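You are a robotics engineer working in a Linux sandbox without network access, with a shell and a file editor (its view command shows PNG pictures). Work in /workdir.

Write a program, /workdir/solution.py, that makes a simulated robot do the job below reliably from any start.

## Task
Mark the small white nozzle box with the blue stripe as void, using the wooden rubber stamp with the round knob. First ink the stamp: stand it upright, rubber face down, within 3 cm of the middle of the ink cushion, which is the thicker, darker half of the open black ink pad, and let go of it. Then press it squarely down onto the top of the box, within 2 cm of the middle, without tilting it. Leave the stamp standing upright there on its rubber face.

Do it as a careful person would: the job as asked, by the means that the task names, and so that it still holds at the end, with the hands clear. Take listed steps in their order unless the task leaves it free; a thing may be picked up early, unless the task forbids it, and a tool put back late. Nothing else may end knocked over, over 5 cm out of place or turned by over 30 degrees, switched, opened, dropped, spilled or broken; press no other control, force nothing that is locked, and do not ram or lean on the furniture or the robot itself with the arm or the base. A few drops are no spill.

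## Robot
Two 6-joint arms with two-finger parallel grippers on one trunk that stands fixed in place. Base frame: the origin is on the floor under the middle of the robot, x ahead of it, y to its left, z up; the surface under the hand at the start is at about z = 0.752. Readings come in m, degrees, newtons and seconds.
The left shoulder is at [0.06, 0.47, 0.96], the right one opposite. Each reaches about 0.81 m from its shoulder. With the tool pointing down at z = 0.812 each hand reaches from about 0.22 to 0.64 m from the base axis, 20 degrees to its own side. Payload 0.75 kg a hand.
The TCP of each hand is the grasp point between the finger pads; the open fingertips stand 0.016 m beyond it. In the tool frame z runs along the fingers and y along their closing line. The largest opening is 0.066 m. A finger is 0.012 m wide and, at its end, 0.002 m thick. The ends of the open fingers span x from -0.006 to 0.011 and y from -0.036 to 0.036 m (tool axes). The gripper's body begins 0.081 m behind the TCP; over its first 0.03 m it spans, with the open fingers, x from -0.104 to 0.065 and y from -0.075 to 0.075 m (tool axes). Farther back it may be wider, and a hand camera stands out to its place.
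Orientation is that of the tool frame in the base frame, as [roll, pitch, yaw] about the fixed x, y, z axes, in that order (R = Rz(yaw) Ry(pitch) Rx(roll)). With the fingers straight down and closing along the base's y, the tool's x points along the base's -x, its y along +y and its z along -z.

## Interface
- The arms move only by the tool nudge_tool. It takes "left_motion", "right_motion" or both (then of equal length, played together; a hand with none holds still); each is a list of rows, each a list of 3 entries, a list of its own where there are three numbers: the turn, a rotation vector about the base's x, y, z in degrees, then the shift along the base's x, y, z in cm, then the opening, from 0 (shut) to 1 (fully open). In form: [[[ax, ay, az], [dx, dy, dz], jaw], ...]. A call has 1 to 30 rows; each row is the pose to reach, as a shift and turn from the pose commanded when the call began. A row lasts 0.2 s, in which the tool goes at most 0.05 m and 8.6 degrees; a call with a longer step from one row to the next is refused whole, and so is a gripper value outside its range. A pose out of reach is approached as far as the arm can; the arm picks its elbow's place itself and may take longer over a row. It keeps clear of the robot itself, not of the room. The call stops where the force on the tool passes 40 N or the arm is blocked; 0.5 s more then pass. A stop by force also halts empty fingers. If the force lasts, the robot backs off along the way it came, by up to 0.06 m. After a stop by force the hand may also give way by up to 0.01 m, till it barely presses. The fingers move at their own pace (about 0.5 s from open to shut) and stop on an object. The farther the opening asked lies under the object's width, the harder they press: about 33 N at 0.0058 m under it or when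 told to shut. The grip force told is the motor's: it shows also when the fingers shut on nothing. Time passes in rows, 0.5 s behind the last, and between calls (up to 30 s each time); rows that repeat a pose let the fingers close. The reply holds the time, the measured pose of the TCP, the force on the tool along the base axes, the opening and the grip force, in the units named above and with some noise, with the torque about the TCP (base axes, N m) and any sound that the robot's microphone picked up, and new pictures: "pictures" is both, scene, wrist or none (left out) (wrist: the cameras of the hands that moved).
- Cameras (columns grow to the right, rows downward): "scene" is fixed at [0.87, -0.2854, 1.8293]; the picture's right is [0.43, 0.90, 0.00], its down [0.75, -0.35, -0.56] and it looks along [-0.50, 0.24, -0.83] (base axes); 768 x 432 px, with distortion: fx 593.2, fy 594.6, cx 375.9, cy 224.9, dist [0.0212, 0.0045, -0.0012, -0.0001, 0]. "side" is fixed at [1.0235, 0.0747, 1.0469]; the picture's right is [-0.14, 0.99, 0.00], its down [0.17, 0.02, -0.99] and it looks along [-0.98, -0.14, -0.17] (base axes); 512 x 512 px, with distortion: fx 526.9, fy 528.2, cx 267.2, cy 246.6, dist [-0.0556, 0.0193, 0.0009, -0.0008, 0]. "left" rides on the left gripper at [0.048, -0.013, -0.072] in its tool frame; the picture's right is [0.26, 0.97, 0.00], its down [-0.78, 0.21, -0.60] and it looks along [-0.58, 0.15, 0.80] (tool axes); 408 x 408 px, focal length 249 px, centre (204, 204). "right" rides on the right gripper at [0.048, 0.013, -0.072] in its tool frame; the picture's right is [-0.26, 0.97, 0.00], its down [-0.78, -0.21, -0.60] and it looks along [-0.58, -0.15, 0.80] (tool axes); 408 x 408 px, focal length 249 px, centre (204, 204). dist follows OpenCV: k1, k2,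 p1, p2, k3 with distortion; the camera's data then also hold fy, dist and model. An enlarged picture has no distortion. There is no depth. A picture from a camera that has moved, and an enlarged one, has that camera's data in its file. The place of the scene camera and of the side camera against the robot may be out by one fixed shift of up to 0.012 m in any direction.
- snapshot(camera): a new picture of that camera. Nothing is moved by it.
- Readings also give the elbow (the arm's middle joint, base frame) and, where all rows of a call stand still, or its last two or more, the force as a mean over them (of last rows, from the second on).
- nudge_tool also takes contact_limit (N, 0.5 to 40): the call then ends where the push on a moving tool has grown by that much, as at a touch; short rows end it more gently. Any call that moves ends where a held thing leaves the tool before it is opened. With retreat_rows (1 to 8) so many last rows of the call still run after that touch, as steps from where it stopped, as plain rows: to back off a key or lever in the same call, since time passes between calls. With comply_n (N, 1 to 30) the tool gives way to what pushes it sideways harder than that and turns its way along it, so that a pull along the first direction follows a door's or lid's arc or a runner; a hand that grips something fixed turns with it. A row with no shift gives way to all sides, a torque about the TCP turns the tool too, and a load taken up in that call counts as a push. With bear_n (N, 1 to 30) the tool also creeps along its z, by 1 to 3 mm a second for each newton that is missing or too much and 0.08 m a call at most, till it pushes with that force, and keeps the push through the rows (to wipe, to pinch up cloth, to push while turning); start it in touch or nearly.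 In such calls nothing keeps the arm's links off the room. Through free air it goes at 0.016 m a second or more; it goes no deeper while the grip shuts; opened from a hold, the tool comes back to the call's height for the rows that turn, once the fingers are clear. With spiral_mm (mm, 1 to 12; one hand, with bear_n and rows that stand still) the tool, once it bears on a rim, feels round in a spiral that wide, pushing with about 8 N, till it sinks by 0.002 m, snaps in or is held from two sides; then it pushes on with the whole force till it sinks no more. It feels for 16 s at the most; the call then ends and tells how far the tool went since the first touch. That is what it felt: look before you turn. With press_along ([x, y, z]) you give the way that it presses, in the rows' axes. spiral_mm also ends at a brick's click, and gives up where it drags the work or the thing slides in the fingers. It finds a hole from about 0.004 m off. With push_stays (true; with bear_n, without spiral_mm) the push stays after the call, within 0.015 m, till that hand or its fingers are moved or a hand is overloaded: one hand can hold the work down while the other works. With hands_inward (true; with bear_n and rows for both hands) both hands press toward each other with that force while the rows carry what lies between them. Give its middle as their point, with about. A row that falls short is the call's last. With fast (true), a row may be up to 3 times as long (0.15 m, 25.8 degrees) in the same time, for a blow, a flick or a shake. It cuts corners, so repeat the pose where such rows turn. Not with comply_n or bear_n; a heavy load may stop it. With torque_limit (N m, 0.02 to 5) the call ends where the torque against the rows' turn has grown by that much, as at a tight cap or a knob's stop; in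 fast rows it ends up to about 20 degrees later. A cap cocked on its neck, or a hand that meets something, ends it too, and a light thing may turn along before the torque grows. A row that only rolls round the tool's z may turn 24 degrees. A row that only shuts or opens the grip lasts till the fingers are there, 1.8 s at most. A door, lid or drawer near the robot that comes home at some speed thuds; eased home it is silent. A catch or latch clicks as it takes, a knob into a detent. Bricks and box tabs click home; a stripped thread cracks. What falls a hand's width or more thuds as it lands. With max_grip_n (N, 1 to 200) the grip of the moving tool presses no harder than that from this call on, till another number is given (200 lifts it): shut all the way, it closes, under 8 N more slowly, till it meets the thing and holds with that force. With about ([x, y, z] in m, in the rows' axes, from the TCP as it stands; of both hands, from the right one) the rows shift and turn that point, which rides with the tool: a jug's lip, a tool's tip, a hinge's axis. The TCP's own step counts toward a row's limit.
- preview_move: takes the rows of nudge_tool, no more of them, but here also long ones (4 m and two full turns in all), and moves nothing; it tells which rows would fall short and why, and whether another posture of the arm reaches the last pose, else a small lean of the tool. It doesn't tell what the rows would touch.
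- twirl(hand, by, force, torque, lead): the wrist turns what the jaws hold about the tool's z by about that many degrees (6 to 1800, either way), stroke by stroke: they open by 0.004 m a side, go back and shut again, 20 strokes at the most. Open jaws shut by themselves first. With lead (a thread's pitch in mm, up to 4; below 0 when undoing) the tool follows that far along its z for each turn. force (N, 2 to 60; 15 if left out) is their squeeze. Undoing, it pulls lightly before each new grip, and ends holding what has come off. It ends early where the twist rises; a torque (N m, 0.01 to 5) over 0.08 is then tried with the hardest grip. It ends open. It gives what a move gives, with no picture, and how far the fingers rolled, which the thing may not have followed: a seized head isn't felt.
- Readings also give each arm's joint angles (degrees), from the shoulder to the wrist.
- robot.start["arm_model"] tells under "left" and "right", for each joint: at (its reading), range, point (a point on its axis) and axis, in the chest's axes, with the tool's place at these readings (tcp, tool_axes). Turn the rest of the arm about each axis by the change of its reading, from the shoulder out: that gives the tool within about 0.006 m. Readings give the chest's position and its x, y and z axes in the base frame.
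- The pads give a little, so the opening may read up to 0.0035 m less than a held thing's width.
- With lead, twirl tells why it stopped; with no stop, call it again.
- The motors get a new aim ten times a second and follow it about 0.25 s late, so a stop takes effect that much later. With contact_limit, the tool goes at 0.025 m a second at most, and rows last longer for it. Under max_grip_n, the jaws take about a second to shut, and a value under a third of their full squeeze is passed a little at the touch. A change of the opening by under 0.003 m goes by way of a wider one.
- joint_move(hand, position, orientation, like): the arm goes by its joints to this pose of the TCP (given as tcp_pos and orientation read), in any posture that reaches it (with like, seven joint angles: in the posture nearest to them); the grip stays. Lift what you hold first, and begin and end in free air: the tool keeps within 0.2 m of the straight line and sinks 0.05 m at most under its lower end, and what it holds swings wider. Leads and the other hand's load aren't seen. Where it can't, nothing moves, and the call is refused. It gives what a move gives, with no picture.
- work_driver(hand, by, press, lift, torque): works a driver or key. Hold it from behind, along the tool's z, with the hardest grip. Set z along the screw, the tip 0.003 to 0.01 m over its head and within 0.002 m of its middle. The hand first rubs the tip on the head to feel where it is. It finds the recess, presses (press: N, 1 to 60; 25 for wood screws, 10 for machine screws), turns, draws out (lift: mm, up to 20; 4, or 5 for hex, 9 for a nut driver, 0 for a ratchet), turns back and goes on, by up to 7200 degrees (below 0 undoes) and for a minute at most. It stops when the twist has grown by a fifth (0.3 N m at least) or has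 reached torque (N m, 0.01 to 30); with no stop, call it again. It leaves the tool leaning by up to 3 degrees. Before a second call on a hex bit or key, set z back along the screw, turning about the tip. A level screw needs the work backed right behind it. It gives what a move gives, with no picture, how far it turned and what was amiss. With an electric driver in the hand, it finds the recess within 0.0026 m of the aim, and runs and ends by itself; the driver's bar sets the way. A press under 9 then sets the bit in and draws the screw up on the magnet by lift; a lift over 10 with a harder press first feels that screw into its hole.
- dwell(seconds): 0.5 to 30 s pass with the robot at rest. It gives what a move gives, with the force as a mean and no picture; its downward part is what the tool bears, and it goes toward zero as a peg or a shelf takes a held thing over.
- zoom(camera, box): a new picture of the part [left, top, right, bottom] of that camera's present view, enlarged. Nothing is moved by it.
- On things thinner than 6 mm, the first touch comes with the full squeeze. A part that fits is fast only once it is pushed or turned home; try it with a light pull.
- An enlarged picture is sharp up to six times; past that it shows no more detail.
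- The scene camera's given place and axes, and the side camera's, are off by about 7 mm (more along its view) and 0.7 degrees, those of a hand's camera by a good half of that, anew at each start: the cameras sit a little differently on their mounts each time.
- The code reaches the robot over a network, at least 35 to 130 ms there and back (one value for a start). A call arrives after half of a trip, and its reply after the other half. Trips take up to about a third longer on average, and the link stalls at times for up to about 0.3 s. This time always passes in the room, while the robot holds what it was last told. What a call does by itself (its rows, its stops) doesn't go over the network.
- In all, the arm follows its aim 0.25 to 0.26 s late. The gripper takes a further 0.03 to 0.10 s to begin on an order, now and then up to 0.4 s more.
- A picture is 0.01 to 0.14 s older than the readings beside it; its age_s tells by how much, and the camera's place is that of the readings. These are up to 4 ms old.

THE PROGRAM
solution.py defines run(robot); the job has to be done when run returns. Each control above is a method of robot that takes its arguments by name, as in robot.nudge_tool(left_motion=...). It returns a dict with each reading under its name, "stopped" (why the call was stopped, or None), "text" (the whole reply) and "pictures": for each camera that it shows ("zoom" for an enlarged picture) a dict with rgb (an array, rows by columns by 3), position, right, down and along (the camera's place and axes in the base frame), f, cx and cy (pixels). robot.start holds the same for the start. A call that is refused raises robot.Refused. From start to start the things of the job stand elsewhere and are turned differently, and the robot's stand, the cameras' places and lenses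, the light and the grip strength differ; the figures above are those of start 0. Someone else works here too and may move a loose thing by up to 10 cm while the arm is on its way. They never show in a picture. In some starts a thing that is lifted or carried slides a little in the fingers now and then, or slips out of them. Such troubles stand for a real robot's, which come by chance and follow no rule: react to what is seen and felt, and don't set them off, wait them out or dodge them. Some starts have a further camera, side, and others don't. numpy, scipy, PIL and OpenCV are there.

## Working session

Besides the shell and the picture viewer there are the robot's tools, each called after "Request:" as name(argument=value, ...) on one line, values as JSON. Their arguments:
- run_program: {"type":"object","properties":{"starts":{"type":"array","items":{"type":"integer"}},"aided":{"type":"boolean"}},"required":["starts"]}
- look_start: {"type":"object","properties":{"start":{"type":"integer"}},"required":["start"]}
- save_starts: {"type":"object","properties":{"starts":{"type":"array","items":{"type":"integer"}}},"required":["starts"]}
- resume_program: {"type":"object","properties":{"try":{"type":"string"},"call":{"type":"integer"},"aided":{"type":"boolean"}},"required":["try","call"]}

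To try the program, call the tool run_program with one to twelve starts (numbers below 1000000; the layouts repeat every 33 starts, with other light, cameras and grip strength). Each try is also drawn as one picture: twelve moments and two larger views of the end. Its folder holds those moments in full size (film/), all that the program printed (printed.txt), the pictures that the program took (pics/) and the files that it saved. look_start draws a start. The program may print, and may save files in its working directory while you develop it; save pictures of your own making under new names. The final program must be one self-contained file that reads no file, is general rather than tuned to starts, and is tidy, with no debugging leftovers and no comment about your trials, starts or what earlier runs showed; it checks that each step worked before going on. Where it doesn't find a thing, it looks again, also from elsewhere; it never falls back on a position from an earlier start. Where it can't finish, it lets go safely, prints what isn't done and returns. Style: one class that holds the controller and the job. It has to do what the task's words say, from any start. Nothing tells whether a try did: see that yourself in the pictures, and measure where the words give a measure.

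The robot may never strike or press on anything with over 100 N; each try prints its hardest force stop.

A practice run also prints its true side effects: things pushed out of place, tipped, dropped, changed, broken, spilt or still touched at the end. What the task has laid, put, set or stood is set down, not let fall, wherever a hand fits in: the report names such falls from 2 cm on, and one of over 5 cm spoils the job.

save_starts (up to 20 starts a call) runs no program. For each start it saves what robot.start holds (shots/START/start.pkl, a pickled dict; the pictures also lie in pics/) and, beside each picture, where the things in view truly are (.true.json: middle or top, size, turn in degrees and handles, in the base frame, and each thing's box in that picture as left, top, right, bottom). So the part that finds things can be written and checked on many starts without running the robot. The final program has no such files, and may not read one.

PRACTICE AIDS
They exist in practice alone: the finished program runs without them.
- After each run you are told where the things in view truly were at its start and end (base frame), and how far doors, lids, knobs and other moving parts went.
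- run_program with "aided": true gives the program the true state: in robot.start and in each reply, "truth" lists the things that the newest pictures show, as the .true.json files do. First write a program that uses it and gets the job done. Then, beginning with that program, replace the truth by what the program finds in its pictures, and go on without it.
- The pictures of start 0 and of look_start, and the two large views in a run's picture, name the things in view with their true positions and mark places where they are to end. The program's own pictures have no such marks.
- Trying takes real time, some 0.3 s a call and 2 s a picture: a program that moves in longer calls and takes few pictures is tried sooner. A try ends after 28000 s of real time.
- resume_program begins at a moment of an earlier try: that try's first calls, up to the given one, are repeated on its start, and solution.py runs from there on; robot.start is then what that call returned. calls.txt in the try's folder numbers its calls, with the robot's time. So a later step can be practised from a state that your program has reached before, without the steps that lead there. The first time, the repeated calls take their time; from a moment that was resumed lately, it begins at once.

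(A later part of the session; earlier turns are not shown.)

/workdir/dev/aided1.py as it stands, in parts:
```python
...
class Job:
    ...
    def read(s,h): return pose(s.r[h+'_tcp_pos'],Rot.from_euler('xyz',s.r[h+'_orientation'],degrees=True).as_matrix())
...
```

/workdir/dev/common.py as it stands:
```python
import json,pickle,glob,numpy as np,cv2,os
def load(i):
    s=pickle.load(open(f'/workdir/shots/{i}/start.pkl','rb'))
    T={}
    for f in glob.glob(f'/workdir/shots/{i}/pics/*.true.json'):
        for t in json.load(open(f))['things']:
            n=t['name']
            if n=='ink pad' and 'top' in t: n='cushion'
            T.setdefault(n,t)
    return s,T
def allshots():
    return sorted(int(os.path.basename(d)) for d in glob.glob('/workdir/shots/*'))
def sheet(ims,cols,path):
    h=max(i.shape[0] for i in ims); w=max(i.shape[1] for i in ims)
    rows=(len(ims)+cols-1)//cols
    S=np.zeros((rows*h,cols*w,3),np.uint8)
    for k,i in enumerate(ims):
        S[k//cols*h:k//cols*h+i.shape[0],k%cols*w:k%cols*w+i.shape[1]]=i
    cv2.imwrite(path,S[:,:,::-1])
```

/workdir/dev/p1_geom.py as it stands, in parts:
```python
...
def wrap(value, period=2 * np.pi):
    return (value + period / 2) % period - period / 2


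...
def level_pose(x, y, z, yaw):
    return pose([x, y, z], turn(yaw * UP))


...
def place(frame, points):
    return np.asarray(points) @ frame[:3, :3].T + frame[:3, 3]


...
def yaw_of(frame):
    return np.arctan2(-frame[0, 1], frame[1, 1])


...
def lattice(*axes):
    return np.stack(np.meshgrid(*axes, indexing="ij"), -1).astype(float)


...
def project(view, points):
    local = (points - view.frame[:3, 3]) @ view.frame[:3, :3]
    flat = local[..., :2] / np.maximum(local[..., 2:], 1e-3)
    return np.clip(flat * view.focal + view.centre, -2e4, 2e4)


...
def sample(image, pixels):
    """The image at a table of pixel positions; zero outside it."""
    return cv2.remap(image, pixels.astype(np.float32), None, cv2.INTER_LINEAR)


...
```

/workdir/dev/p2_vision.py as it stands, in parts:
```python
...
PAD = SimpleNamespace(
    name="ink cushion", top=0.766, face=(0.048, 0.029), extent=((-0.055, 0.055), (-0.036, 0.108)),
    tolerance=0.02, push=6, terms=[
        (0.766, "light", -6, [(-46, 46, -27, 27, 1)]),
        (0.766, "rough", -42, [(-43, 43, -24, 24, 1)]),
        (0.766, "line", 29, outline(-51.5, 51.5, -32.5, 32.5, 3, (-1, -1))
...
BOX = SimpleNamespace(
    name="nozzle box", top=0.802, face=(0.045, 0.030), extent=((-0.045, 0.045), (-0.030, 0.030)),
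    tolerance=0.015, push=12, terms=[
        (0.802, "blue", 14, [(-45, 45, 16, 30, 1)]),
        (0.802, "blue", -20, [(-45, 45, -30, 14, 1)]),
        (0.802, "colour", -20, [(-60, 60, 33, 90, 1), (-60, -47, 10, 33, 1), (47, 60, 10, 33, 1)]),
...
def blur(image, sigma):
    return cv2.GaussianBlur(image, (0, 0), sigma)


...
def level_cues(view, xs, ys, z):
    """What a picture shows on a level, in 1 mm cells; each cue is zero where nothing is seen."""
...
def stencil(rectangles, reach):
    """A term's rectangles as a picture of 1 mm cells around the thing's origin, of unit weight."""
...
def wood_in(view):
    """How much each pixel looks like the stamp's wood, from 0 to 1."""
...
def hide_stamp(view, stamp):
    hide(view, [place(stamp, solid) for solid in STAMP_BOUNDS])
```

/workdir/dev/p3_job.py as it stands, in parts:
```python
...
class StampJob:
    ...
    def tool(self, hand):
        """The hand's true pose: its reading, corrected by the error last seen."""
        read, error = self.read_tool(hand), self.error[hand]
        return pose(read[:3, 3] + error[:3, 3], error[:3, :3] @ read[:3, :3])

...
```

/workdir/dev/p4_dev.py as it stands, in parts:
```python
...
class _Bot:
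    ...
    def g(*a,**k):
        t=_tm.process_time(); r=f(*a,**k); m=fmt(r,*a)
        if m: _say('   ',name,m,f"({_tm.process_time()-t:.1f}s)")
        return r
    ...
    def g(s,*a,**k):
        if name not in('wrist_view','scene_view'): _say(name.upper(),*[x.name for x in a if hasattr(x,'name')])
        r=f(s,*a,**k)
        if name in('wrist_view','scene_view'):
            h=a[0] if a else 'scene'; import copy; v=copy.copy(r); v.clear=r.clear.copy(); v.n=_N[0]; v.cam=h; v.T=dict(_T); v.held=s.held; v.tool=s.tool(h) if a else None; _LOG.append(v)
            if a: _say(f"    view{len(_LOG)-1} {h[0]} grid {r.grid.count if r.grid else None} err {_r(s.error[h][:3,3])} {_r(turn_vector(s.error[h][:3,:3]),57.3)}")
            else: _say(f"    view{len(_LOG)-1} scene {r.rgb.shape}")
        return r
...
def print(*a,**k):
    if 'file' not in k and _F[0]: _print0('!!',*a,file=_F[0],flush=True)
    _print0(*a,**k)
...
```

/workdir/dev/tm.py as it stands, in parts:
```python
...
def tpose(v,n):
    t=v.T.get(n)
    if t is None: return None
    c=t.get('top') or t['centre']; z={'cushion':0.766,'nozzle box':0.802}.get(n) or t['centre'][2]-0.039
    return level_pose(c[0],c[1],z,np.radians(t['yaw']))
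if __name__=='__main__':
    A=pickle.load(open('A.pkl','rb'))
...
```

```bash
cd /workdir/dev; cat > train.py <<'EOF'
from common import *
from p2_vision import *
from tm import tpose
import sys,time,re
from multiprocessing import Pool
from scipy.ndimage import maximum_filter
n={'c':'cushion','b':'nozzle box'}[sys.argv[1]]; M=PAD if n=='cushion' else BOX
def term_maps(thing,view,middle,half,yaws):
    step, reach = 3, 126
    counts = np.ceil(np.broadcast_to(half, 2) * 1000 / step).astype(int)
    xs, ys = (m + np.arange(-n * step - reach, n * step + reach + 1) / 1000 for m, n in zip(middle, counts))
    coarse=lambda image: cv2.blur(image, (step, step))[::step, ::step].astype(np.float32)
    levels = {z: level_cues(view, xs, ys, z) for z in {term[0] for term in thing.terms}}
    for z, name, weight, rectangles in thing.terms:
        cue, slanted = coarse(levels[z][name]), coarse(levels[z]["slanted edge"]); mask = step ** 2 * coarse(stencil(rectangles, reach))
        yield np.array([cv2.matchTemplate(np.float32(cue*np.cos(2*y)+slanted*np.sin(2*y)) if name=="edge" else cue, cv2.warpAffine(mask,cv2.getRotationMatrix2D((reach//step,)*2,np.degrees(y),1),mask.shape),cv2.TM_CCORR) for y in yaws])
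V=[v for v in pickle.load(open('A.pkl','rb')) if v.cam!='side' and v.grid][:120]
for v in pickle.load(open('B.pkl','rb')):
    if v.cam!='side' and v.grid and v.tag.split()[0] in('view','aside','hover','low','after','park'):
        S=tpose(v,'rubber stamp'); v.focal=v.focal[0]; hide_stamp(v,S); V.append(v)
for v in V: v.focal=float(np.ravel(v.focal)[0]); v.F=tpose(v,n)
for d in sorted(glob.glob('../runs/009_*')):
    m=re.search(r'find_flat %s h0.15 \[(-?\d+),(-?\d+),\d+\] y(-?\d+)'%M.name[-3:],open(d+'/trace.txt').read())
    if m:
        for k,v in enumerate(pickle.load(open(d+'/views.pkl','rb'))):
            if v.cam=='scene' or k<2: continue
            v.F=level_pose(int(m[1])/1e3,int(m[2])/1e3,M.top,np.radians(int(m[3]))); v.name=d[-3:]+f'.{k}'; v.tag='held' if v.held is not None else 'empty'
            if v.held is not None: hide_stamp(v,v.tool@v.held)
            else: v.clear[cv2.dilate(np.uint8(wood_in(v)>.5),np.ones((7,7),np.uint8))>0]=0
            V.append(v)
YW=np.radians(np.arange(0,360,5)); W0=np.array([t[2] for t in M.terms],np.float32)
def job(k):
    v=V[k]; F=v.F
    if F is None: return None
    vis=sample(v.clear,project(v,place(F,lattice(np.linspace(-.047,.047,9),np.linspace(-.03,.03,9),[0])[:,:,0]))).mean()
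    if vis<0.15: return None
    rs=np.random.RandomState(k); mid=F[:2,3]+rs.uniform(-.02,.02,2)
    X=np.stack(list(term_maps(M,v,mid,0.12,YW)),-1)
    c=X.shape[1]//2; g=lattice(YW,mid[0]+(np.arange(X.shape[1])-c)*.003,mid[1]+(np.arange(X.shape[1])-c)*.003)
    d=np.hypot(g[...,1]-F[0,3],g[...,2]-F[1,3]); a=np.abs(wrap(g[...,0]-yaw_of(F)))
    pos=(d<0.007)&(a<0.08); neg=(d>0.016)|((np.abs(wrap(a,np.pi))>0.4) if n=='cushion' else (a>0.4))
    keep=np.zeros(d.shape,bool)
    for t in range(8):
        s=X@(W0*(1+(t>0)*0.6*rs.randn(len(W0)))).astype(np.float32); s[~neg]=-1e9; pk=np.flatnonzero((s==maximum_filter(s,3))&neg); keep.flat[pk[np.argsort(-s.flat[pk])[:50]]]=True
    moved=[]
    for t in range(12):
        an=rs.uniform(0,7); e=F[:2,3]+rs.uniform(.025,.09)*np.array([np.cos(an),np.sin(an)]); ya=yaw_of(F)+rs.uniform(-.2,.2)*(t%2)
        w=(np.abs(g[...,1]-e[0])<.01)&(np.abs(g[...,2]-e[1])<.01)&(np.abs(wrap(g[...,0]-ya))<.13); moved.append(X[w])
    return v.name,v.cam,v.tag,vis,X[pos],X[keep],np.c_[d[keep]*1000,np.degrees(a[keep])],moved
if __name__=='__main__':
    cv2.setNumThreads(1)
    with Pool(2) as P: R=[r for r in P.map(job,range(len(V)),4) if r]
    pickle.dump(R,open(f'tr_{sys.argv[1]}.pkl','wb')); print(len(R))
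EOF
cat > fitw.py <<'EOF'
from common import *
from p2_vision import *
from scipy.optimize import minimize
import sys
from scipy.special import logsumexp,softmax
R=pickle.load(open(f'tr_{sys.argv[1]}.pkl','rb')); M=PAD if sys.argv[1]=='c' else BOX; W0=np.array([t[2] for t in M.terms],float)
def fit():
    def loss(w):
        L=0.004*(w-W0)@(w-W0)+0.002*w@w; G=0.008*(w-W0)+0.004*w
        for _,_,_,vis,P,N,_,_ in R:
            i=(P@w).argmax(); X=np.vstack([P[i],N,0*w]); s=X@w+np.r_[np.zeros(len(X)-1),9*vis]; l=logsumexp(s)-s[0]
            L+=3*np.log(1+l/3); G=G+(softmax(s)@X-X[0])/(1+l/3)
            X=np.vstack([0*w,N]); s=X@w; s[0]=3; l=logsumexp(s)-3; L+=0.3*3*np.log(1+l/3); G=G+0.3/(1+l/3)*(softmax(s)@X)
        return L,G
    return minimize(loss,W0,jac=True,method='L-BFGS-B').x
def report(w):
    o=[(r[0],r[1][:2],r[2][:5],round(float(r[3]),2),round(float((r[4]@w).max()),1),round(float((r[5]@w).max()),1),r[6][(r[5]@w).argmax()].astype(int).tolist()) for r in R]
    for c in (True,False):
      for lo,hi in((0.15,0.3),(0.3,0.7),(0.7,1.1)):
        x=np.array([e[4:6] for e in o if (e[1]=='sc')==c and lo<=e[3]<hi]).reshape(-1,2)
        if len(x): print('scene' if c else 'wrist',lo,len(x),'pos',np.percentile(x[:,0],[0,10,50]).round(1),'neg',np.percentile(x[:,1],[50,90,100]).round(1),'wrong',np.sum(x[:,0]<x[:,1]),np.sum(x[:,0]+2<x[:,1]))
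    print([e for e in o if e[4]<e[5] or e[4]<5 and e[3]>.7][:14])
if __name__=='__main__':
    print('old',W0); report(W0); w=fit().round(); print('new',w.tolist()); report(w)
EOF
export OMP_NUM_THREADS=1; python3 train.py b; python3 fitw.py b; python3 train.py c; python3 fitw.py c
```

```text
232
old [ 14. -20. -20.  10.   8.   8.  28. -29.]
scene 0.3 18 pos [3.3 4.2 6.7] neg [3.2 5.9 6.4] wrong 1 0
scene 0.7 66 pos [ 2.9  7.2 13.2] neg [3.4 6.8 9.7] wrong 0 0
wrist 0.15 16 pos [-5.2 -2.8  0. ] neg [1.5 2.4 3.7] wrong 10 7
wrist 0.3 60 pos [-13.9  -9.    4.8] neg [1.6 3.6 7.1] wrong 13 11
wrist 0.7 72 pos [-28.2   6.5  10.2] neg [1.4 3.6 7.2] wrong 4 4
[('s33', 'sc', 'start', 1.0, 4.0, 0.1, [140, 81]), ('s37', 'sc', 'start', 1.0, 2.9, -5.3, [10, 180]), ('s44', 'sc', 'start', 1.0, 3.0, 0.1, [135, 49]), ('s68', 'sc', 'start', 1.0, 4.4, -1.5, [16, 0]), ('12.49', 'ri', 'low n', 0.2, -0.2, 1.2, [79, 84]), ('13.43', 'ri', 'hover', 0.23, -0.3, 2.5, [88, 178]), ('13.47', 'ri', 'low n', 0.2, 0.3, 1.6, [75, 178]), ('13.58', 'ri', 'after', 0.41, 2.3, 3.4, [115, 1]), ('7.2', 'le', 'view ', 1.0, 4.0, 0.0, [160, 34]), ('9.43', 'ri', 'hover', 0.38, 5.5, 6.1, [143, 180]), ('9.58', 'sc', 'after', 0.49, 4.3, 5.8, [13, 180]), ('100.19', 'ri', 'empty', 0.17, 1.1, 1.8, [151, 75]), ('101.3', 'ri', 'empty', 1.0, -21.7, 0.3, [125, 135]), ('101.5', 'ri', 'empty', 0.65, -13.6, 1.4, [112, 45])]
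new [9.0, -20.0, -28.0, 14.0, 9.0, 6.0, 40.0, -30.0]
scene 0.3 18 pos [4.5 6.4 8.8] neg [ 5.4  8.4 10.7] wrong 1 0
scene 0.7 66 pos [ 7.9 10.5 17. ] neg [ 5.   9.1 12.9] wrong 0 0
wrist 0.15 16 pos [-6.3 -2.7  1.2] neg [2.7 3.8 4.4] wrong 10 7
wrist 0.3 60 pos [-15.4  -9.7   6.6] neg [3.  4.8 7.7] wrong 12 12
wrist 0.7 72 pos [-31.2   9.4  13.6] neg [2.3 5.  6.7] wrong 4 4
[('12.49', 'ri', 'low n', 0.2, 0.5, 2.1, [92, 20]), ('13.43', 'ri', 'hover', 0.23, 1.2, 3.9, [88, 178]), ('13.47', 'ri', 'low n', 0.2, 1.3, 2.6, [26, 88]), ('13.58', 'ri', 'after', 0.41, 3.1, 5.5, [115, 1]), ('9.58', 'sc', 'after', 0.49, 6.7, 7.3, [13, 180]), ('100.19', 'ri', 'empty', 0.17, 2.4, 2.7, [151, 75]), ('101.3', 'ri', 'empty', 1.0, -22.2, 0.6, [147, 135]), ('101.5', 'ri', 'empty', 0.65, -13.8, 2.1, [112, 45]), ('101.6', 'ri', 'empty', 0.62, -15.4, 1.1, [88, 109]), ('101.10', 'ri', 'held', 0.95, -29.6, 5.1, [89, 175]), ('101.11', 'ri', 'held', 0.23, -2.2, 1.3, [94, 70]), ('101.12', 'ri', 'held', 0.23, -1.6, 2.9, [96, 80]), ('101.13', 'ri', 'held', 0.21, -2.0, 3.7, [95, 80]), ('101.14', 'ri', 'empty', 0.6, -5.1, 4.2, [21, 175])]
288
old [ -6. -42.  29.  29. -16.   7.  13.]
scene 0.15 1 pos [7.5 7.5 7.5] neg [7.8 7.8 7.8] wrong 1 0
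scene 0.3 15 pos [ 8.2  8.5 14.1] neg [3.2 5.8 6.4] wrong 0 0
scene 0.7 75 pos [ 3.1  7.9 15.5] neg [0.4 3.6 5.9] wrong 0 0
wrist 0.15 33 pos [2.8 4.6 7.4] neg [5.6 7.6 8.2] wrong 3 1
wrist 0.3 89 pos [ 0.4  6.3 11.9] neg [ 4.2  8.1 11.4] wrong 2 1
wrist 0.7 75 pos [ 4.8 10.  16.9] neg [3.1 6.1 9.6] wrong 0 0
[('s4', 'ri', 'start', 0.77, 4.8, 4.2, [63, 2]), ('s6', 'sc', 'start', 1.0, 3.1, -10.9, [18, 178]), ('s16', 'ri', 'start', 0.27, 5.6, 8.0, [120, 57]), ('s40', 'sc', 'start', 1.0, 4.2, -8.9, [18, 1]), ('s48', 'ri', 'start', 0.2, 6.3, 7.4, [26, 91]), ('1.43', 'ri', 'hover', 0.2, 6.2, 6.7, [28, 86]), ('18.1', 'le', 'park', 1.0, 4.8, 2.4, [20, 3]), ('11.18', 'le', 'low c', 0.3, 1.6, 3.2, [31, 178]), ('4.29', 'sc', 'after', 0.28, 7.5, 7.8, [27, 91]), ('6.15', 'sc', 'hover', 1.0, 4.5, -4.1, [172, 32]), ('7.12', 'le', 'aside', 0.46, 0.4, 4.4, [26, 93])]
new [-16.0, -50.0, 29.0, 28.0, -14.0, 2.0, 13.0]
scene 0.15 1 pos [8.3 8.3 8.3] neg [8.1 8.1 8.1] wrong 0 0
scene 0.3 15 pos [ 9.1 10.8 14.8] neg [4.1 7.7 9.2] wrong 0 0
scene 0.7 75 pos [ 8.8 10.4 19.5] neg [1.5 4.4 6.6] wrong 0 0
wrist 0.15 33 pos [2.9 6.1 8.3] neg [6.1 8.1 8.4] wrong 4 0
wrist 0.3 89 pos [ 0.5  7.3 12.9] neg [ 4.6  8.9 11.9] wrong 3 2
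wrist 0.7 75 pos [ 4.  12.1 18.4] neg [3.4 7.2 9.4] wrong 0 0
[('s4', 'ri', 'start', 0.77, 4.0, 3.4, [138, 178]), ('s16', 'ri', 'start', 0.27, 6.6, 7.9, [120, 57]), ('s34', 'le', 'start', 0.25, 5.8, 6.1, [83, 176]), ('s48', 'ri', 'start', 0.2, 7.8, 8.4, [26, 91]), ('1.43', 'ri', 'hover', 0.2, 6.7, 7.1, [28, 86]), ('11.18', 'le', 'low c', 0.3, 0.5, 3.8, [45, 92]), ('7.12', 'le', 'aside', 0.46, 1.6, 4.7, [26, 93]), ('101.7', 'ri', 'empty', 0.4, 5.4, 5.5, [85, 90])]
```

```bash
cd /workdir && ls dev runs && cat dev/build.sh && wc -l dev/p*.py
```

```text
dev:
A.pkl
B.pkl
aided1.py
build.sh
common.py
f2.py
ff.py
ff2.py
ff3.py
fitw.py
fobs.pkl
g0.py
mkdata.py
p1_geom.py
p2_vision.py
p2a.py
p2b.py
p3_job.py
p4_dev.py
s1.png
s2.png
shape.pkl
show.py
t_all.py
t_flat.py
t_grid.py
t_plan.py
t_st.py
t_st2.py
t_st3.py
tm.py
tr_b.pkl
tr_c.pkl
train.py
v0.py
v1.py
v2.py
v3.py

runs:
002_start0
003_start1
003_start18
004_start11
004_start12
004_start13
004_start2
004_start3
004_start4
004_start5
004_start6
004_start7
004_start9
007_start0
008_start0
009_start100
009_start101
009_start102
009_start103
009_start104
009_start105
#!/bin/bash
# build.sh [dev]
cd /workdir/dev; cat p1_geom.py p2_vision.py p3_job.py $([ "$1" = dev ] && echo p4_dev.py) | grep -v '# DEV$' > ../solution.py; python3 -m py_compile ../solution.py; rm -rf ../__pycache__; wc -l ../solution.py
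  275 dev/p1_geom.py
  234 dev/p2_vision.py
  108 dev/p2a.py
   95 dev/p2b.py
  453 dev/p3_job.py
   60 dev/p4_dev.py
 1225 total
```

```bash
cd /workdir && cat dev/p1_geom.py
```

```text
"""Ink a rubber stamp on its pad and leave it pressed onto the nozzle box.

The table's hole grid tells how each camera truly lies, so that all pictures,
and the hands that carry two of the cameras, share one frame. Things are found
by matching models of their shape and colours. Poses are 4x4 matrices in that
frame; lengths are in metres and angles in radians.
"""
from itertools import product
from types import SimpleNamespace

import cv2
import numpy as np
from numpy.linalg import inv, norm
from scipy.optimize import least_squares
from scipy.spatial.transform import Rotation

TABLE_Z = 0.752
HOLE_PITCH = 0.05
WORK_AREA = np.array([[0.17, -0.58], [0.74, 0.46]])
UP = np.array([0.0, 0.0, 1.0])

SIDE = {"left": 1, "right": -1}
SHOULDER = {hand: np.array([0.06, 0.47 * side, 0.96]) for hand, side in SIDE.items()}
UPPER_ARM, FOREARM, HAND_LENGTH = 0.306, 0.300, 0.200
FULL_OPENING = 0.066
BASE_PLATE = ((-0.20, 0.18), (-0.62, 0.62), (0.775, 0.835))
GRIPPER_BODY = ((-0.104, 0.065), (-0.075, 0.075), (-0.14, -0.081))
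# The two long outline edges of a finger in tool axes, y counted from its pad.
FINGER_EDGES = np.array([[[0.0090, -0.0010, 0.016], [0.0182, 0.0203, -0.03]],
                         [[0.0027, -0.0020, 0.016], [-0.0132, 0.0023, -0.03]]])


# ---------------------------------------------------------------- geometry

def wrap(value, period=2 * np.pi):
    return (value + period / 2) % period - period / 2


def turn(vector):
    return Rotation.from_rotvec(vector).as_matrix()


def turn_vector(matrix):
    return Rotation.from_matrix(matrix).as_rotvec()


def pose(position, axes):
    result = np.eye(4)
    result[:3, :3], result[:3, 3] = axes, position
    return result


def level_pose(x, y, z, yaw):
    return pose([x, y, z], turn(yaw * UP))


def tool_pose(position, heading, lean):
    """A hand whose camera faces `heading`, its fingers leaning that way from straight down."""
    return pose(position, turn(heading * UP) @ turn([0, np.pi - lean, 0]))


def shifted(frame, shift):
    return pose(frame[:3, 3] + shift, frame[:3, :3])


def turned(frame, vector, pivot):
    rotation = turn(vector)
    return pose(pivot + rotation @ (frame[:3, 3] - pivot), rotation @ frame[:3, :3])


def place(frame, points):
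    return np.asarray(points) @ frame[:3, :3].T + frame[:3, 3]


def angle_between(a, b):
    return norm(turn_vector(a[:3, :3] @ b[:3, :3].T))


def yaw_of(frame):
    return np.arctan2(-frame[0, 1], frame[1, 1])


def tilt_of(frame):
    return np.arccos(np.clip(frame[2, 2], -1, 1))


def apart(a, b):
    """Level distance between two poses."""
    return norm(a[:2, 3] - b[:2, 3])


def in_work_area(point):
    return np.all((point[:2] > WORK_AREA[0]) & (point[:2] < WORK_AREA[1]))


def corners(ranges):
    return np.array(list(product(*ranges)), float)


def lattice(*axes):
    return np.stack(np.meshgrid(*axes, indexing="ij"), -1).astype(float)


# ---------------------------------------------------------------- pictures

def make_view(picture):
    """A picture with its camera model; `clear` marks the pixels that the robot does not hide."""
    rgb = np.ascontiguousarray(picture["rgb"])
    axes = np.array([picture["right"], picture["down"], picture["along"]], float).T
    return SimpleNamespace(
        rgb=rgb, clear=np.ones(rgb.shape[:2], np.uint8),
        frame=pose(picture["position"], Rotation.from_matrix(axes).as_matrix()),
        focal=picture["f"], centre=np.array([picture["cx"], picture["cy"]]) - 0.5)


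def depth_of(view, points):
    return (points - view.frame[:3, 3]) @ view.frame[:3, 2]


def project(view, points):
    local = (points - view.frame[:3, 3]) @ view.frame[:3, :3]
    flat = local[..., :2] / np.maximum(local[..., 2:], 1e-3)
    return np.clip(flat * view.focal + view.centre, -2e4, 2e4)


def point_at(view, pixel, z):
    """Where the ray of a pixel meets the level z; None if it never does."""
    ray = view.frame[:3, :3] @ np.append((pixel - view.centre) / view.focal, 1)
    reach = (z - view.frame[2, 3]) / ray[2]
    return view.frame[:3, 3] + reach * ray if reach > 0 else None


def sample(image, pixels):
    """The image at a table of pixel positions; zero outside it."""
    return cv2.remap(image, pixels.astype(np.float32), None, cv2.INTER_LINEAR)


def fill_hull(mask, pixels, value):
    hull = cv2.convexHull(np.round(pixels * 16).astype(np.int32))
    cv2.fillConvexPoly(mask, hull, value, shift=4)


def hide(view, solids):
    """Mark the pixels behind convex solids, each given by its corners, as unusable."""
    for solid in solids:
        depth = depth_of(view, solid)
        front, back = depth > 0.02, depth <= 0.02
        if front.any():
            share = (depth[front, None] - 0.02) / (depth[front, None] - depth[back])
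            cut = solid[front, None] + share[..., None] * (solid[back] - solid[front, None])
            fill_hull(view.clear, project(view, np.vstack([solid[front], cut.reshape(-1, 3)])), 0)


def finger_edges(opening):
    """Outline edges of both fingers in tool axes: [finger, edge, end, xyz]."""
    return np.array([(FINGER_EDGES + [0, opening / 2, 0]) * [1, side, 1] for side in (1, -1)])


def hide_own_fingers(view, tool, opening):
    covered = np.zeros_like(view.clear)
    for ends in project(view, place(tool, finger_edges(opening))):
        fill_hull(covered, np.vstack([ends[:, 0], ends[:, 0] + 12 * (ends[:, 1] - ends[:, 0])]), 1)
    view.clear[cv2.dilate(covered, np.ones((9, 9), np.uint8)) > 0] = 0


def arm_solids(hand, elbow, tool, opening):
    """Rough convex shapes of an arm, for telling what it hides."""
    shoulder, wrist = SHOULDER[hand], place(tool, [0, 0, -HAND_LENGTH])
    ball = np.vstack([np.eye(3), -np.eye(3), 0.58 * corners([(-1, 1)] * 3)])
    links = ((shoulder - 0.13 * UP, 0.11, shoulder, 0.06), (shoulder, 0.05, elbow, 0.06),
             (elbow, 0.05, wrist, 0.04), (wrist, 0.045, place(tool, [0, 0, -0.12]), 0.05))
    solids = [np.vstack([a + ball * ra, b + ball * rb]) for a, ra, b, rb in links]
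    solids.append(place(tool, corners(GRIPPER_BODY)))
    for side in (1, -1):
        tip = corners(((-0.008, 0.013), (-0.003, 0.005), (0.018,)))
        root = corners(((-0.033, 0.033), (-0.003, 0.035), (-0.081,)))
        solids.append(place(tool, (np.vstack([tip, root]) + [0, opening / 2, 0]) * [1, side, 1]))
    return solids


MOUNT_SHIFTS = lattice(np.arange(-10, 10.1, 0.5), np.arange(-10, 10.1, 0.5),
                       np.arange(-11, 11.1, 1.0)).reshape(-1, 3) / 1000


def mount_evidence(view, tool):
    """How well the open fingers' outline fits for each of MOUNT_SHIFTS (camera axes)."""
    edges = place(tool, finger_edges(FULL_OPENING))
    grey = cv2.GaussianBlur(np.log(view.rgb.mean(2, dtype=np.float32) + 10), (0, 0), 1.3)
    shifts = MOUNT_SHIFTS @ view.frame[:3, :3].T
    evidence = np.zeros(len(shifts))
    for finger in edges:
        middle = project(view, finger).mean((0, 1))
        for tip, root in finger:
            start, end = project(view, np.array([tip, root]))
            normal = np.array([end[1] - start[1], start[0] - end[0]]) / norm(end - start)
            normal *= 2 * np.sign(normal @ ((start + end) / 2 - middle))
            points = tip + np.linspace(0.2, 0.9, 10)[:, None] * (root - tip)
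            pixels = project(view, points - shifts[:, None]).reshape(41, -1, 2)
            step = np.tanh(8 * (sample(grey, pixels + normal) - sample(grey, pixels - normal)))
            evidence += np.maximum(step, -0.5 * step).reshape(-1, 10).mean(1)
    return evidence


# ---------------------------------------------------------------- hole grid

def table_holes(view):
    """Small, lone spots on grey ground, placed on the table's level, the clearest first."""
    eye = view.frame[:3, 3]
    height = eye[2] - TABLE_Z
    middle, half = eye[:2] + 1.2 * height * view.frame[:2, 2], min(0.1 + 2 * height, 0.5)
    span = np.arange(-half, half, 0.001)
    points = lattice(middle[0] + span, middle[1] + span, [TABLE_Z])[:, :, 0]
    pixels = project(view, points)
    colour = sample(view.rgb, pixels)
    grey = cv2.cvtColor(colour, cv2.COLOR_RGB2GRAY)
    ground = cv2.medianBlur(grey, 21).astype(np.float32)
    contrast = np.abs(grey - ground) / (ground + 30)
    inner = cv2.GaussianBlur(contrast, (0, 0), 2.5)
    radius = norm(lattice(np.arange(-13, 14), np.arange(-13, 14)), axis=-1)
    ring = ((radius > 8.5) & (radius < 13)).astype(np.float32)
    quality = inner / (cv2.filter2D(contrast, -1, ring / ring.sum()) + 0.01)
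    usable = cv2.erode(sample(view.clear, pixels), np.ones((15, 15), np.uint8), borderValue=0)
    peaks = (inner == cv2.dilate(inner, np.ones((21, 21), np.uint8))) & (quality > 2.2) & (usable > 0)
    holes = []
    for i, j in sorted(zip(*np.nonzero(peaks)), key=lambda at: -quality[at]):
        window = np.s_[i - 6:i + 7, j - 6:j + 7]
        tint = colour[window].mean((0, 1)) + 10
        if norm(points[i, j] - eye) < 4 * height and tint.max() < 1.3 * tint.min():
            weight = np.minimum(contrast[window] / inner[i, j], 1) ** 2
            holes.append(np.tensordot(weight, points[window], 2) / weight.sum())
    return np.array(holes[:150]).reshape(-1, 3)


def fit_grid(view, doubt):
    """The camera's turn (up to `doubt`) and rise that put the holes on a square grid.

    Returns them with the place of one hole, or None where the picture shows no grid.
    """
    eye = view.frame[:3, 3]
    rays = table_holes(view) - eye
    if len(rays) < 8:
        return None
    height = eye[2] - TABLE_Z
    rays /= norm(rays, axis=1, keepdims=True)
    weight = rays[:, 2] ** 2 * np.exp(-np.arange(len(rays)) / 60)
    steps = np.linspace(-doubt, doubt, 13)
    turns = lattice(steps, steps, steps).reshape(-1, 3)
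    bent = np.einsum("kij,nj->kni", turn(turns), rays)
    slopes = (bent[..., :2] / -bent[..., 2:]).astype(np.float32)

    def misses(x):
        bent = rays @ turn(x[:3]).T
        spots = bent[:, :2] / -bent[:, 2:] * (height + x[3])
        return wrap(spots - x[4:], HOLE_PITCH) * -rays[:, 2:] / (0.0005 + 0.002 * height)

    def residuals(x):
        return np.concatenate([misses(x).ravel(), 2 * x[:3] / doubt, [x[3] / 0.008]])

    guesses = []
    for rise in np.arange(-0.02, 0.021, 0.005):
        phase = np.float32(2 * np.pi * (height + rise) / HOLE_PITCH) * slopes
        order = (weight @ np.cos(phase) + 1j * (weight @ np.sin(phase))) / weight.sum()
        merit = np.abs(order).sum(1) - 0.02 * norm(turns, axis=1) / doubt - 2 * abs(rise)
        k = merit.argmax()
        guesses.append((merit[k], np.r_[turns[k], rise, np.angle(order[k]) * HOLE_PITCH / (2 * np.pi)]))
    best, best_count = None, max(7, 0.35 * len(rays))
    for _, x in sorted(guesses, key=lambda guess: -guess[0])[:3]:
        for scale in (3, 1):
            x = least_squares(residuals, x, loss="cauchy", f_scale=scale, x_scale=0.01, max_nfev=30).x
        count = np.sum(norm(misses(x), axis=1) < 1.5)
        if count > best_count and np.abs(x[:3]).max() < 1.3 * doubt and abs(x[3]) < 0.035:
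            best, best_count = x, count
    if best is None:
        return None
    return SimpleNamespace(turn=best[:3], rise=best[3], hole=eye[:2] + best[4:], count=best_count)
```

```bash
cd /workdir && cat dev/p2_vision.py
```

```text
from p1_geom import *  # DEV


# ---------------------------------------------------------------- pad and box

def outline(x0, x1, y0, y1, width, signs=(1, 1)):
    """The four strips along a rectangle's sides."""
    w = width / 2
    return ([(x0, x1, y - w, y + w, signs[0]) for y in (y0, y1)]
            + [(x - w, x + w, y0, y1, signs[1]) for x in (x0, x1)])


# A flat thing's look is a list of terms: (level, cue, weight, rectangles). A rectangle is
# (x from, x to, y from, y to, sign), in mm from the middle of the face that takes the stamp.
PAD = SimpleNamespace(
    name="ink cushion", top=0.766, face=(0.048, 0.029), extent=((-0.055, 0.055), (-0.036, 0.108)),
    tolerance=0.02, push=6, terms=[
        (0.766, "light", -6, [(-46, 46, -27, 27, 1)]),
        (0.766, "rough", -42, [(-43, 43, -24, 24, 1)]),
        (0.766, "line", 29, outline(-51.5, 51.5, -32.5, 32.5, 3, (-1, -1))
         + outline(-55, 55, -36, 36, 3) + outline(-47, 47, -28, 28, 3)),
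        (0.766, "edge", 29, outline(-52, 52, -33, 33, 6, (-1, 1))),
        (0.766, "known", -16, [(-55, 55, -36, 112, 1)]),
        (0.758, "light", 7, [(-46, 46, 48, 98, 1)]),
        (0.758, "edge", 13, outline(-53, 53, 39, 107, 7, (-1, 1))[1:])])
BOX = SimpleNamespace(
    name="nozzle box", top=0.802, face=(0.045, 0.030), extent=((-0.045, 0.045), (-0.030, 0.030)),
    tolerance=0.015, push=12, terms=[
        (0.802, "blue", 14, [(-45, 45, 16, 30, 1)]),
        (0.802, "blue", -20, [(-45, 45, -30, 14, 1)]),
        (0.802, "colour", -20, [(-60, 60, 33, 90, 1), (-60, -47, 10, 33, 1), (47, 60, 10, 33, 1)]),
        (0.802, "red", 10, [(-26, 26, -23, -11, 1)]),
        (0.802, "light", 8, [(-45, 45, -30, -24, 1), (-45, 45, -10, -5, 1), (-45, 45, 12, 15, 1)]),
        (0.802, "rough", 8, [(-39, 39, -4, 11, 1)]),
        (0.802, "edge", 28, outline(-45, 45, -30, 30, 4, (-1, 1)) + [(-45, 45, 14, 18, -1)]),
        (0.802, "known", -29, [(-45, 45, -30, 30, 1)])])


def blur(image, sigma):
    return cv2.GaussianBlur(image, (0, 0), sigma)


def tones_of(view):
    """Each pixel's brightness, red and blue as logs, free of the camera's colour cast."""
    logs = np.log(blur(view.rgb.astype(np.float32), 0.6) + 4)
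    tint = logs[..., [0, 2]] - logs[..., [1]]
    grey = (np.abs(tint).max(2) < 0.25) & (view.clear > 0) & (np.abs(logs[..., 1] - 4.5) < 1)
    return np.dstack([logs.mean(2), tint - (np.median(tint[grey], axis=0) if grey.any() else 0)])


def level_cues(view, xs, ys, z):
    """What a picture shows on a level, in 1 mm cells; each cue is zero where nothing is seen."""
    points = lattice(xs, ys, [z])[:, :, 0]
    pixels = project(view, points)
    distance = np.linalg.norm(points - view.frame[:3, 3], axis=-1)
    grain = distance ** 1.5 / np.sqrt(view.frame[2, 3] - z) / view.focal
    clear = ((sample(view.clear, pixels) > 0) & (grain < 0.004)).astype(np.float32)
    tones = blur(tones_of(view), max(0.0004 / grain.min(), 0.3))
    light, red, blue = np.moveaxis(sample(tones, pixels), -1, 0)

    def mean_light(size):
        return cv2.blur(light * clear, (size, size)) / (cv2.blur(clear, (size, size)) + 1e-4)

    along_x, along_y = np.gradient(blur(light, 0.9))
    power = along_x ** 2 + along_y ** 2 + 0.0004
    blueness, redness = np.clip((blue - red - 0.2) / 0.3, 0, 1), np.clip((red - 0.1) / 0.15, 0, 1)
    cues = {"known": 1, "light": np.tanh((light - mean_light(101)) / 0.3),
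            "line": np.tanh((blur(light, 0.7) - mean_light(9)) / 0.1),
            "rough": 1 - 0.0004 / power, "edge": (along_x ** 2 - along_y ** 2) / power,
            "slanted edge": 2 * along_x * along_y / power,
            "blue": blueness, "red": redness, "colour": np.maximum(blueness, redness)}
    known = cv2.erode(clear, np.ones((5, 5), np.uint8))
    return {name: cue * known for name, cue in cues.items()}


def stencil(rectangles, reach):
    """A term's rectangles as a picture of 1 mm cells around the thing's origin, of unit weight."""
    span = np.arange(-reach, reach + 1)

    def cover(low, high):
        return np.clip(np.minimum(span - low, high - span) + 0.5, 0, 1)

    total = sum(sign * np.outer(cover(x0, x1), cover(y0, y1)) for x0, x1, y0, y1, sign in rectangles)
    return (total / np.abs(total).sum()).astype(np.float32)


def find_flat(thing, view, middle, half, yaws=np.radians(np.arange(0, 360, 5))):
    """The pose that fits the pad or box best within `half` of `middle`.

    Its merit is about 15 for a clear and whole view; `shown` is the share of its face in view.
    """
    step, reach = 3, 126
    counts = np.ceil(np.broadcast_to(half, 2) * 1000 / step).astype(int)
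    xs, ys = (m + np.arange(-n * step - reach, n * step + reach + 1) / 1000 for m, n in zip(middle, counts))

    def coarse(image):
        return cv2.blur(image, (step, step))[::step, ::step].astype(np.float32)

    levels = {z: level_cues(view, xs, ys, z) for z in {term[0] for term in thing.terms}}
    merit = np.zeros((len(yaws), *(2 * counts + 1)), np.float32)
    for z, name, weight, rectangles in thing.terms:
        cue, slanted = coarse(levels[z][name]), coarse(levels[z]["slanted edge"])
        mask = weight * step ** 2 * coarse(stencil(rectangles, reach))
        for k, yaw in enumerate(yaws):
            spin = cv2.getRotationMatrix2D((reach // step,) * 2, np.degrees(yaw), 1)
            seen = np.float32(cue * np.cos(2 * yaw) + slanted * np.sin(2 * yaw)) if name == "edge" else cue
            merit[k] += cv2.matchTemplate(seen, cv2.warpAffine(mask, spin, mask.shape), cv2.TM_CCORR)
    k, *cell = np.unravel_index(merit.argmax(), merit.shape)
    found = level_pose(*(middle + (cell - counts) * step / 1000), thing.top, yaws[k])
    face = lattice(*(np.linspace(-size, size, 9) for size in thing.face), [0])[:, :, 0]
    return SimpleNamespace(pose=found, merit=merit.max(), shown=sample(view.clear, project(view, place(found, face))).mean())


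# ---------------------------------------------------------------- stamp

# The stamp's axes start in the middle of its rubber face; z runs up the handle.
KNOB = np.array([0.0, 0.0, 0.061])
HANDLE = ((17, 8.1), (34, 7.0), (44, 9.7), (55, 14.8), (62, 15.5), (69, 13.2), (74, 8.2), (78, 1.0))
CIRCLE = np.array([[np.cos(a), np.sin(a), 0] for a in np.radians(np.arange(0, 360, 15))])
RINGS = np.array([radius * CIRCLE + z * UP for z, radius in HANDLE]) / 1000
BLOCK = corners(((-0.0281, 0.0281), (-0.0128, 0.0128), (0.0037, 0.0153)))[:, None] + 0.002 * np.vstack([CIRCLE[::3], UP])
STAMP_WOOD = [part.reshape(-1, 3) for part in (BLOCK, RINGS[:2], RINGS[1:3], RINGS[2:])]
STAMP_LABEL = corners(((-0.0254, 0.0254), (0.0148,), (0.0, 0.0134)))
STAMP_BOUNDS = [corners(((-0.033, 0.033), (-0.018, 0.018), (-0.002, 0.020))),
                corners(((-0.012, 0.012), (-0.012, 0.012), (0.020, 0.045))),
                corners(((-0.017, 0.017), (-0.017, 0.017), (0.045, 0.080)))]
# How it can rest (standing, on a long side, on an end), at any yaw, with its origin over the floor.
RESTS = [pose(height * UP, turn(yaw * UP) @ turn(tip))
         for tip, height, sweep in (([0, 0, 0], 0.0, 180), ([np.pi / 2, 0, 0], 0.015, 360), ([0, 1.87, 0], 0.034, 360))
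         for yaw in np.radians(np.arange(0, sweep, 20))]


def wood_in(view):
    """How much each pixel looks like the stamp's wood, from 0 to 1."""
    light, red, blue = np.moveaxis(tones_of(view), -1, 0)
    warmth = red - blue
    hue = red / np.maximum(warmth, 0.1)
    small = np.ones((3, 3), np.uint8)
    woody = (warmth > 0.32) & (hue < 0.58) & ((hue > 0.24) | (view.rgb[..., 0] > 240))
    woody = cv2.morphologyEx(woody.astype(np.float32), cv2.MORPH_OPEN, small)
    # Unlike their ratio, the difference of red and blue falls to a half just at a blurred edge.
    excess = np.exp(light - (red + blue) / 3) * (np.exp(red) - np.exp(blue))
    nearby = cv2.dilate(excess * woody, small, iterations=2)
    edges = np.clip(2 * excess / (nearby + 1e-3) - 0.5, 0, 1) * (nearby > 0)
    return np.maximum(edges, cv2.erode(woody * np.clip(4 * warmth - 1.2, 0, 1), small)).astype(np.float32)


def stamp_window(view, wood, middle):
    """The wood and the clear pixels around a point in cells of about 1 mm, and a painter of stamps."""
    zoom = max(depth_of(view, middle), 0.03) / view.focal / 0.001
    offset = 70 - zoom * project(view, middle)
    pixels = (lattice(np.arange(140), np.arange(140))[..., ::-1] - offset) / zoom

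    def paint(stamp, labelled):
        canvas = np.zeros((420, 420), np.uint8)
        shapes = [(solid, 255) for solid in STAMP_WOOD]
        across = (view.frame[:3, 3] - stamp[:3, 3]) @ stamp[:3, 1]
        if labelled and abs(across) > STAMP_LABEL[0, 1]:
            shapes.insert(1, (STAMP_LABEL * [1, np.sign(across), 1], 0))
        for solid, value in shapes:
            fill_hull(canvas, 3 * (zoom * project(view, place(stamp, solid)) + offset) + 1, value)
        return cv2.resize(canvas, (140, 140), interpolation=cv2.INTER_AREA) / np.float32(255)

    return sample(blur(wood, max(0.4 / zoom, 0.3)), pixels), sample(view.clear.astype(np.float32), pixels), paint


def overlap_of(shape, wood, known):
    near = known * (blur(shape, 5) > 0.02)
    return np.sum(np.minimum(shape, wood) * near) / (np.sum(np.maximum(shape, wood) * near) + 100)


def fit_stamp(view, guess, doubt, axes=np.eye(3)):
    """Fit the stamp's outline; `doubt` tells how far the knob may shift and turn along `axes`.

    The white label is on one long side only, so the side in view is tried with and without it.
    """
    wood, known, paint = stamp_window(view, wood_in(view), place(guess, 0.04 * UP))

    def moved(x):
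        return shifted(turned(guess, axes @ x[3:], place(guess, KNOB)), axes @ x[:3])

    def residuals(x, softness, labelled):
        misses = blur((paint(moved(x), labelled) - wood) * known, softness)[::2, ::2].ravel()
        return np.concatenate([0.7 * np.sqrt(softness) * misses / (1 + 10 * misses ** 2) ** 0.25, x / doubt])

    def slopes(x, softness, labelled):
        steps = np.diag([0.0003] * 3 + [0.006] * 3) * softness
        return np.array([(residuals(x + step, softness, labelled) - residuals(x - step, softness, labelled))
                         / (2 * step.sum()) for step in steps]).T

    fits = []
    for labelled in (True, False):
        x = np.zeros(6)
        for softness in (4.0, 1.0):
            result = least_squares(residuals, x, slopes, args=(softness, labelled),
                                   x_scale=[0.003] * 3 + [0.06] * 3, max_nfev=12, ftol=2e-3)
            x = result.x
        fits.append((result.cost, moved(x), labelled))
    _, stamp, labelled = min(fits, key=lambda fit: fit[0])
    shape = paint(stamp, labelled)
    return SimpleNamespace(pose=stamp, overlap=overlap_of(shape, wood, known),
                           shown=np.sum(shape * known) / (np.sum(shape) + 1))


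def find_stamp(view):
    """The stamp at rest on the table, the pad or the box; None if the view does not show it."""
    wood = wood_in(view)
    _, labels, stats, middles = cv2.connectedComponentsWithStats(
        cv2.morphologyEx(np.uint8(wood > 0.5) * view.clear, cv2.MORPH_CLOSE, np.ones((5, 5), np.uint8)))
    blobs = np.argsort(-stats[1:, cv2.CC_STAT_AREA])[:12] + 1
    guesses = []
    for blob, floor in product(blobs, (TABLE_Z, PAD.top, BOX.top)):
        middle = point_at(view, middles[blob], floor + 0.035)
        if middle is None or not in_work_area(middle):
            continue
        size = stats[blob, cv2.CC_STAT_AREA] * (1000 * depth_of(view, middle) / view.focal) ** 2
        if not 300 < size < 5000:
            continue
        seen, known, paint = stamp_window(view, wood * (labels == blob), middle)
        for rest in RESTS:
            bulk = place(rest, 0.035 * UP)
            guess = shifted(rest, point_at(view, middles[blob], floor + bulk[2]) - bulk)
            guesses.append((overlap_of(paint(guess, True), seen, known), rest[2, 3] > 0, guess))
    guesses.sort(key=lambda guess: -guess[0])
    standing, lying = ([guess for _, lies, guess in guesses if lies == kind][:2] for kind in (False, True))
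    fits = [fit_stamp(view, guess, [0.03, 0.03, 0.003, 0.02, 0.02, 0.5]) for guess in standing]
    if not any(fit.overlap > 0.85 for fit in fits):
        fits += [fit_stamp(view, guess, [0.03, 0.03, 0.003, 0.05, 0.05, 0.5]) for guess in lying]
    return max((fit for fit in fits if fit.overlap > 0.6 and fit.shown > 0.5),
               key=lambda fit: fit.overlap - 0.03 * tilt_of(fit.pose), default=None)


def hide_stamp(view, stamp):
    hide(view, [place(stamp, solid) for solid in STAMP_BOUNDS])
```

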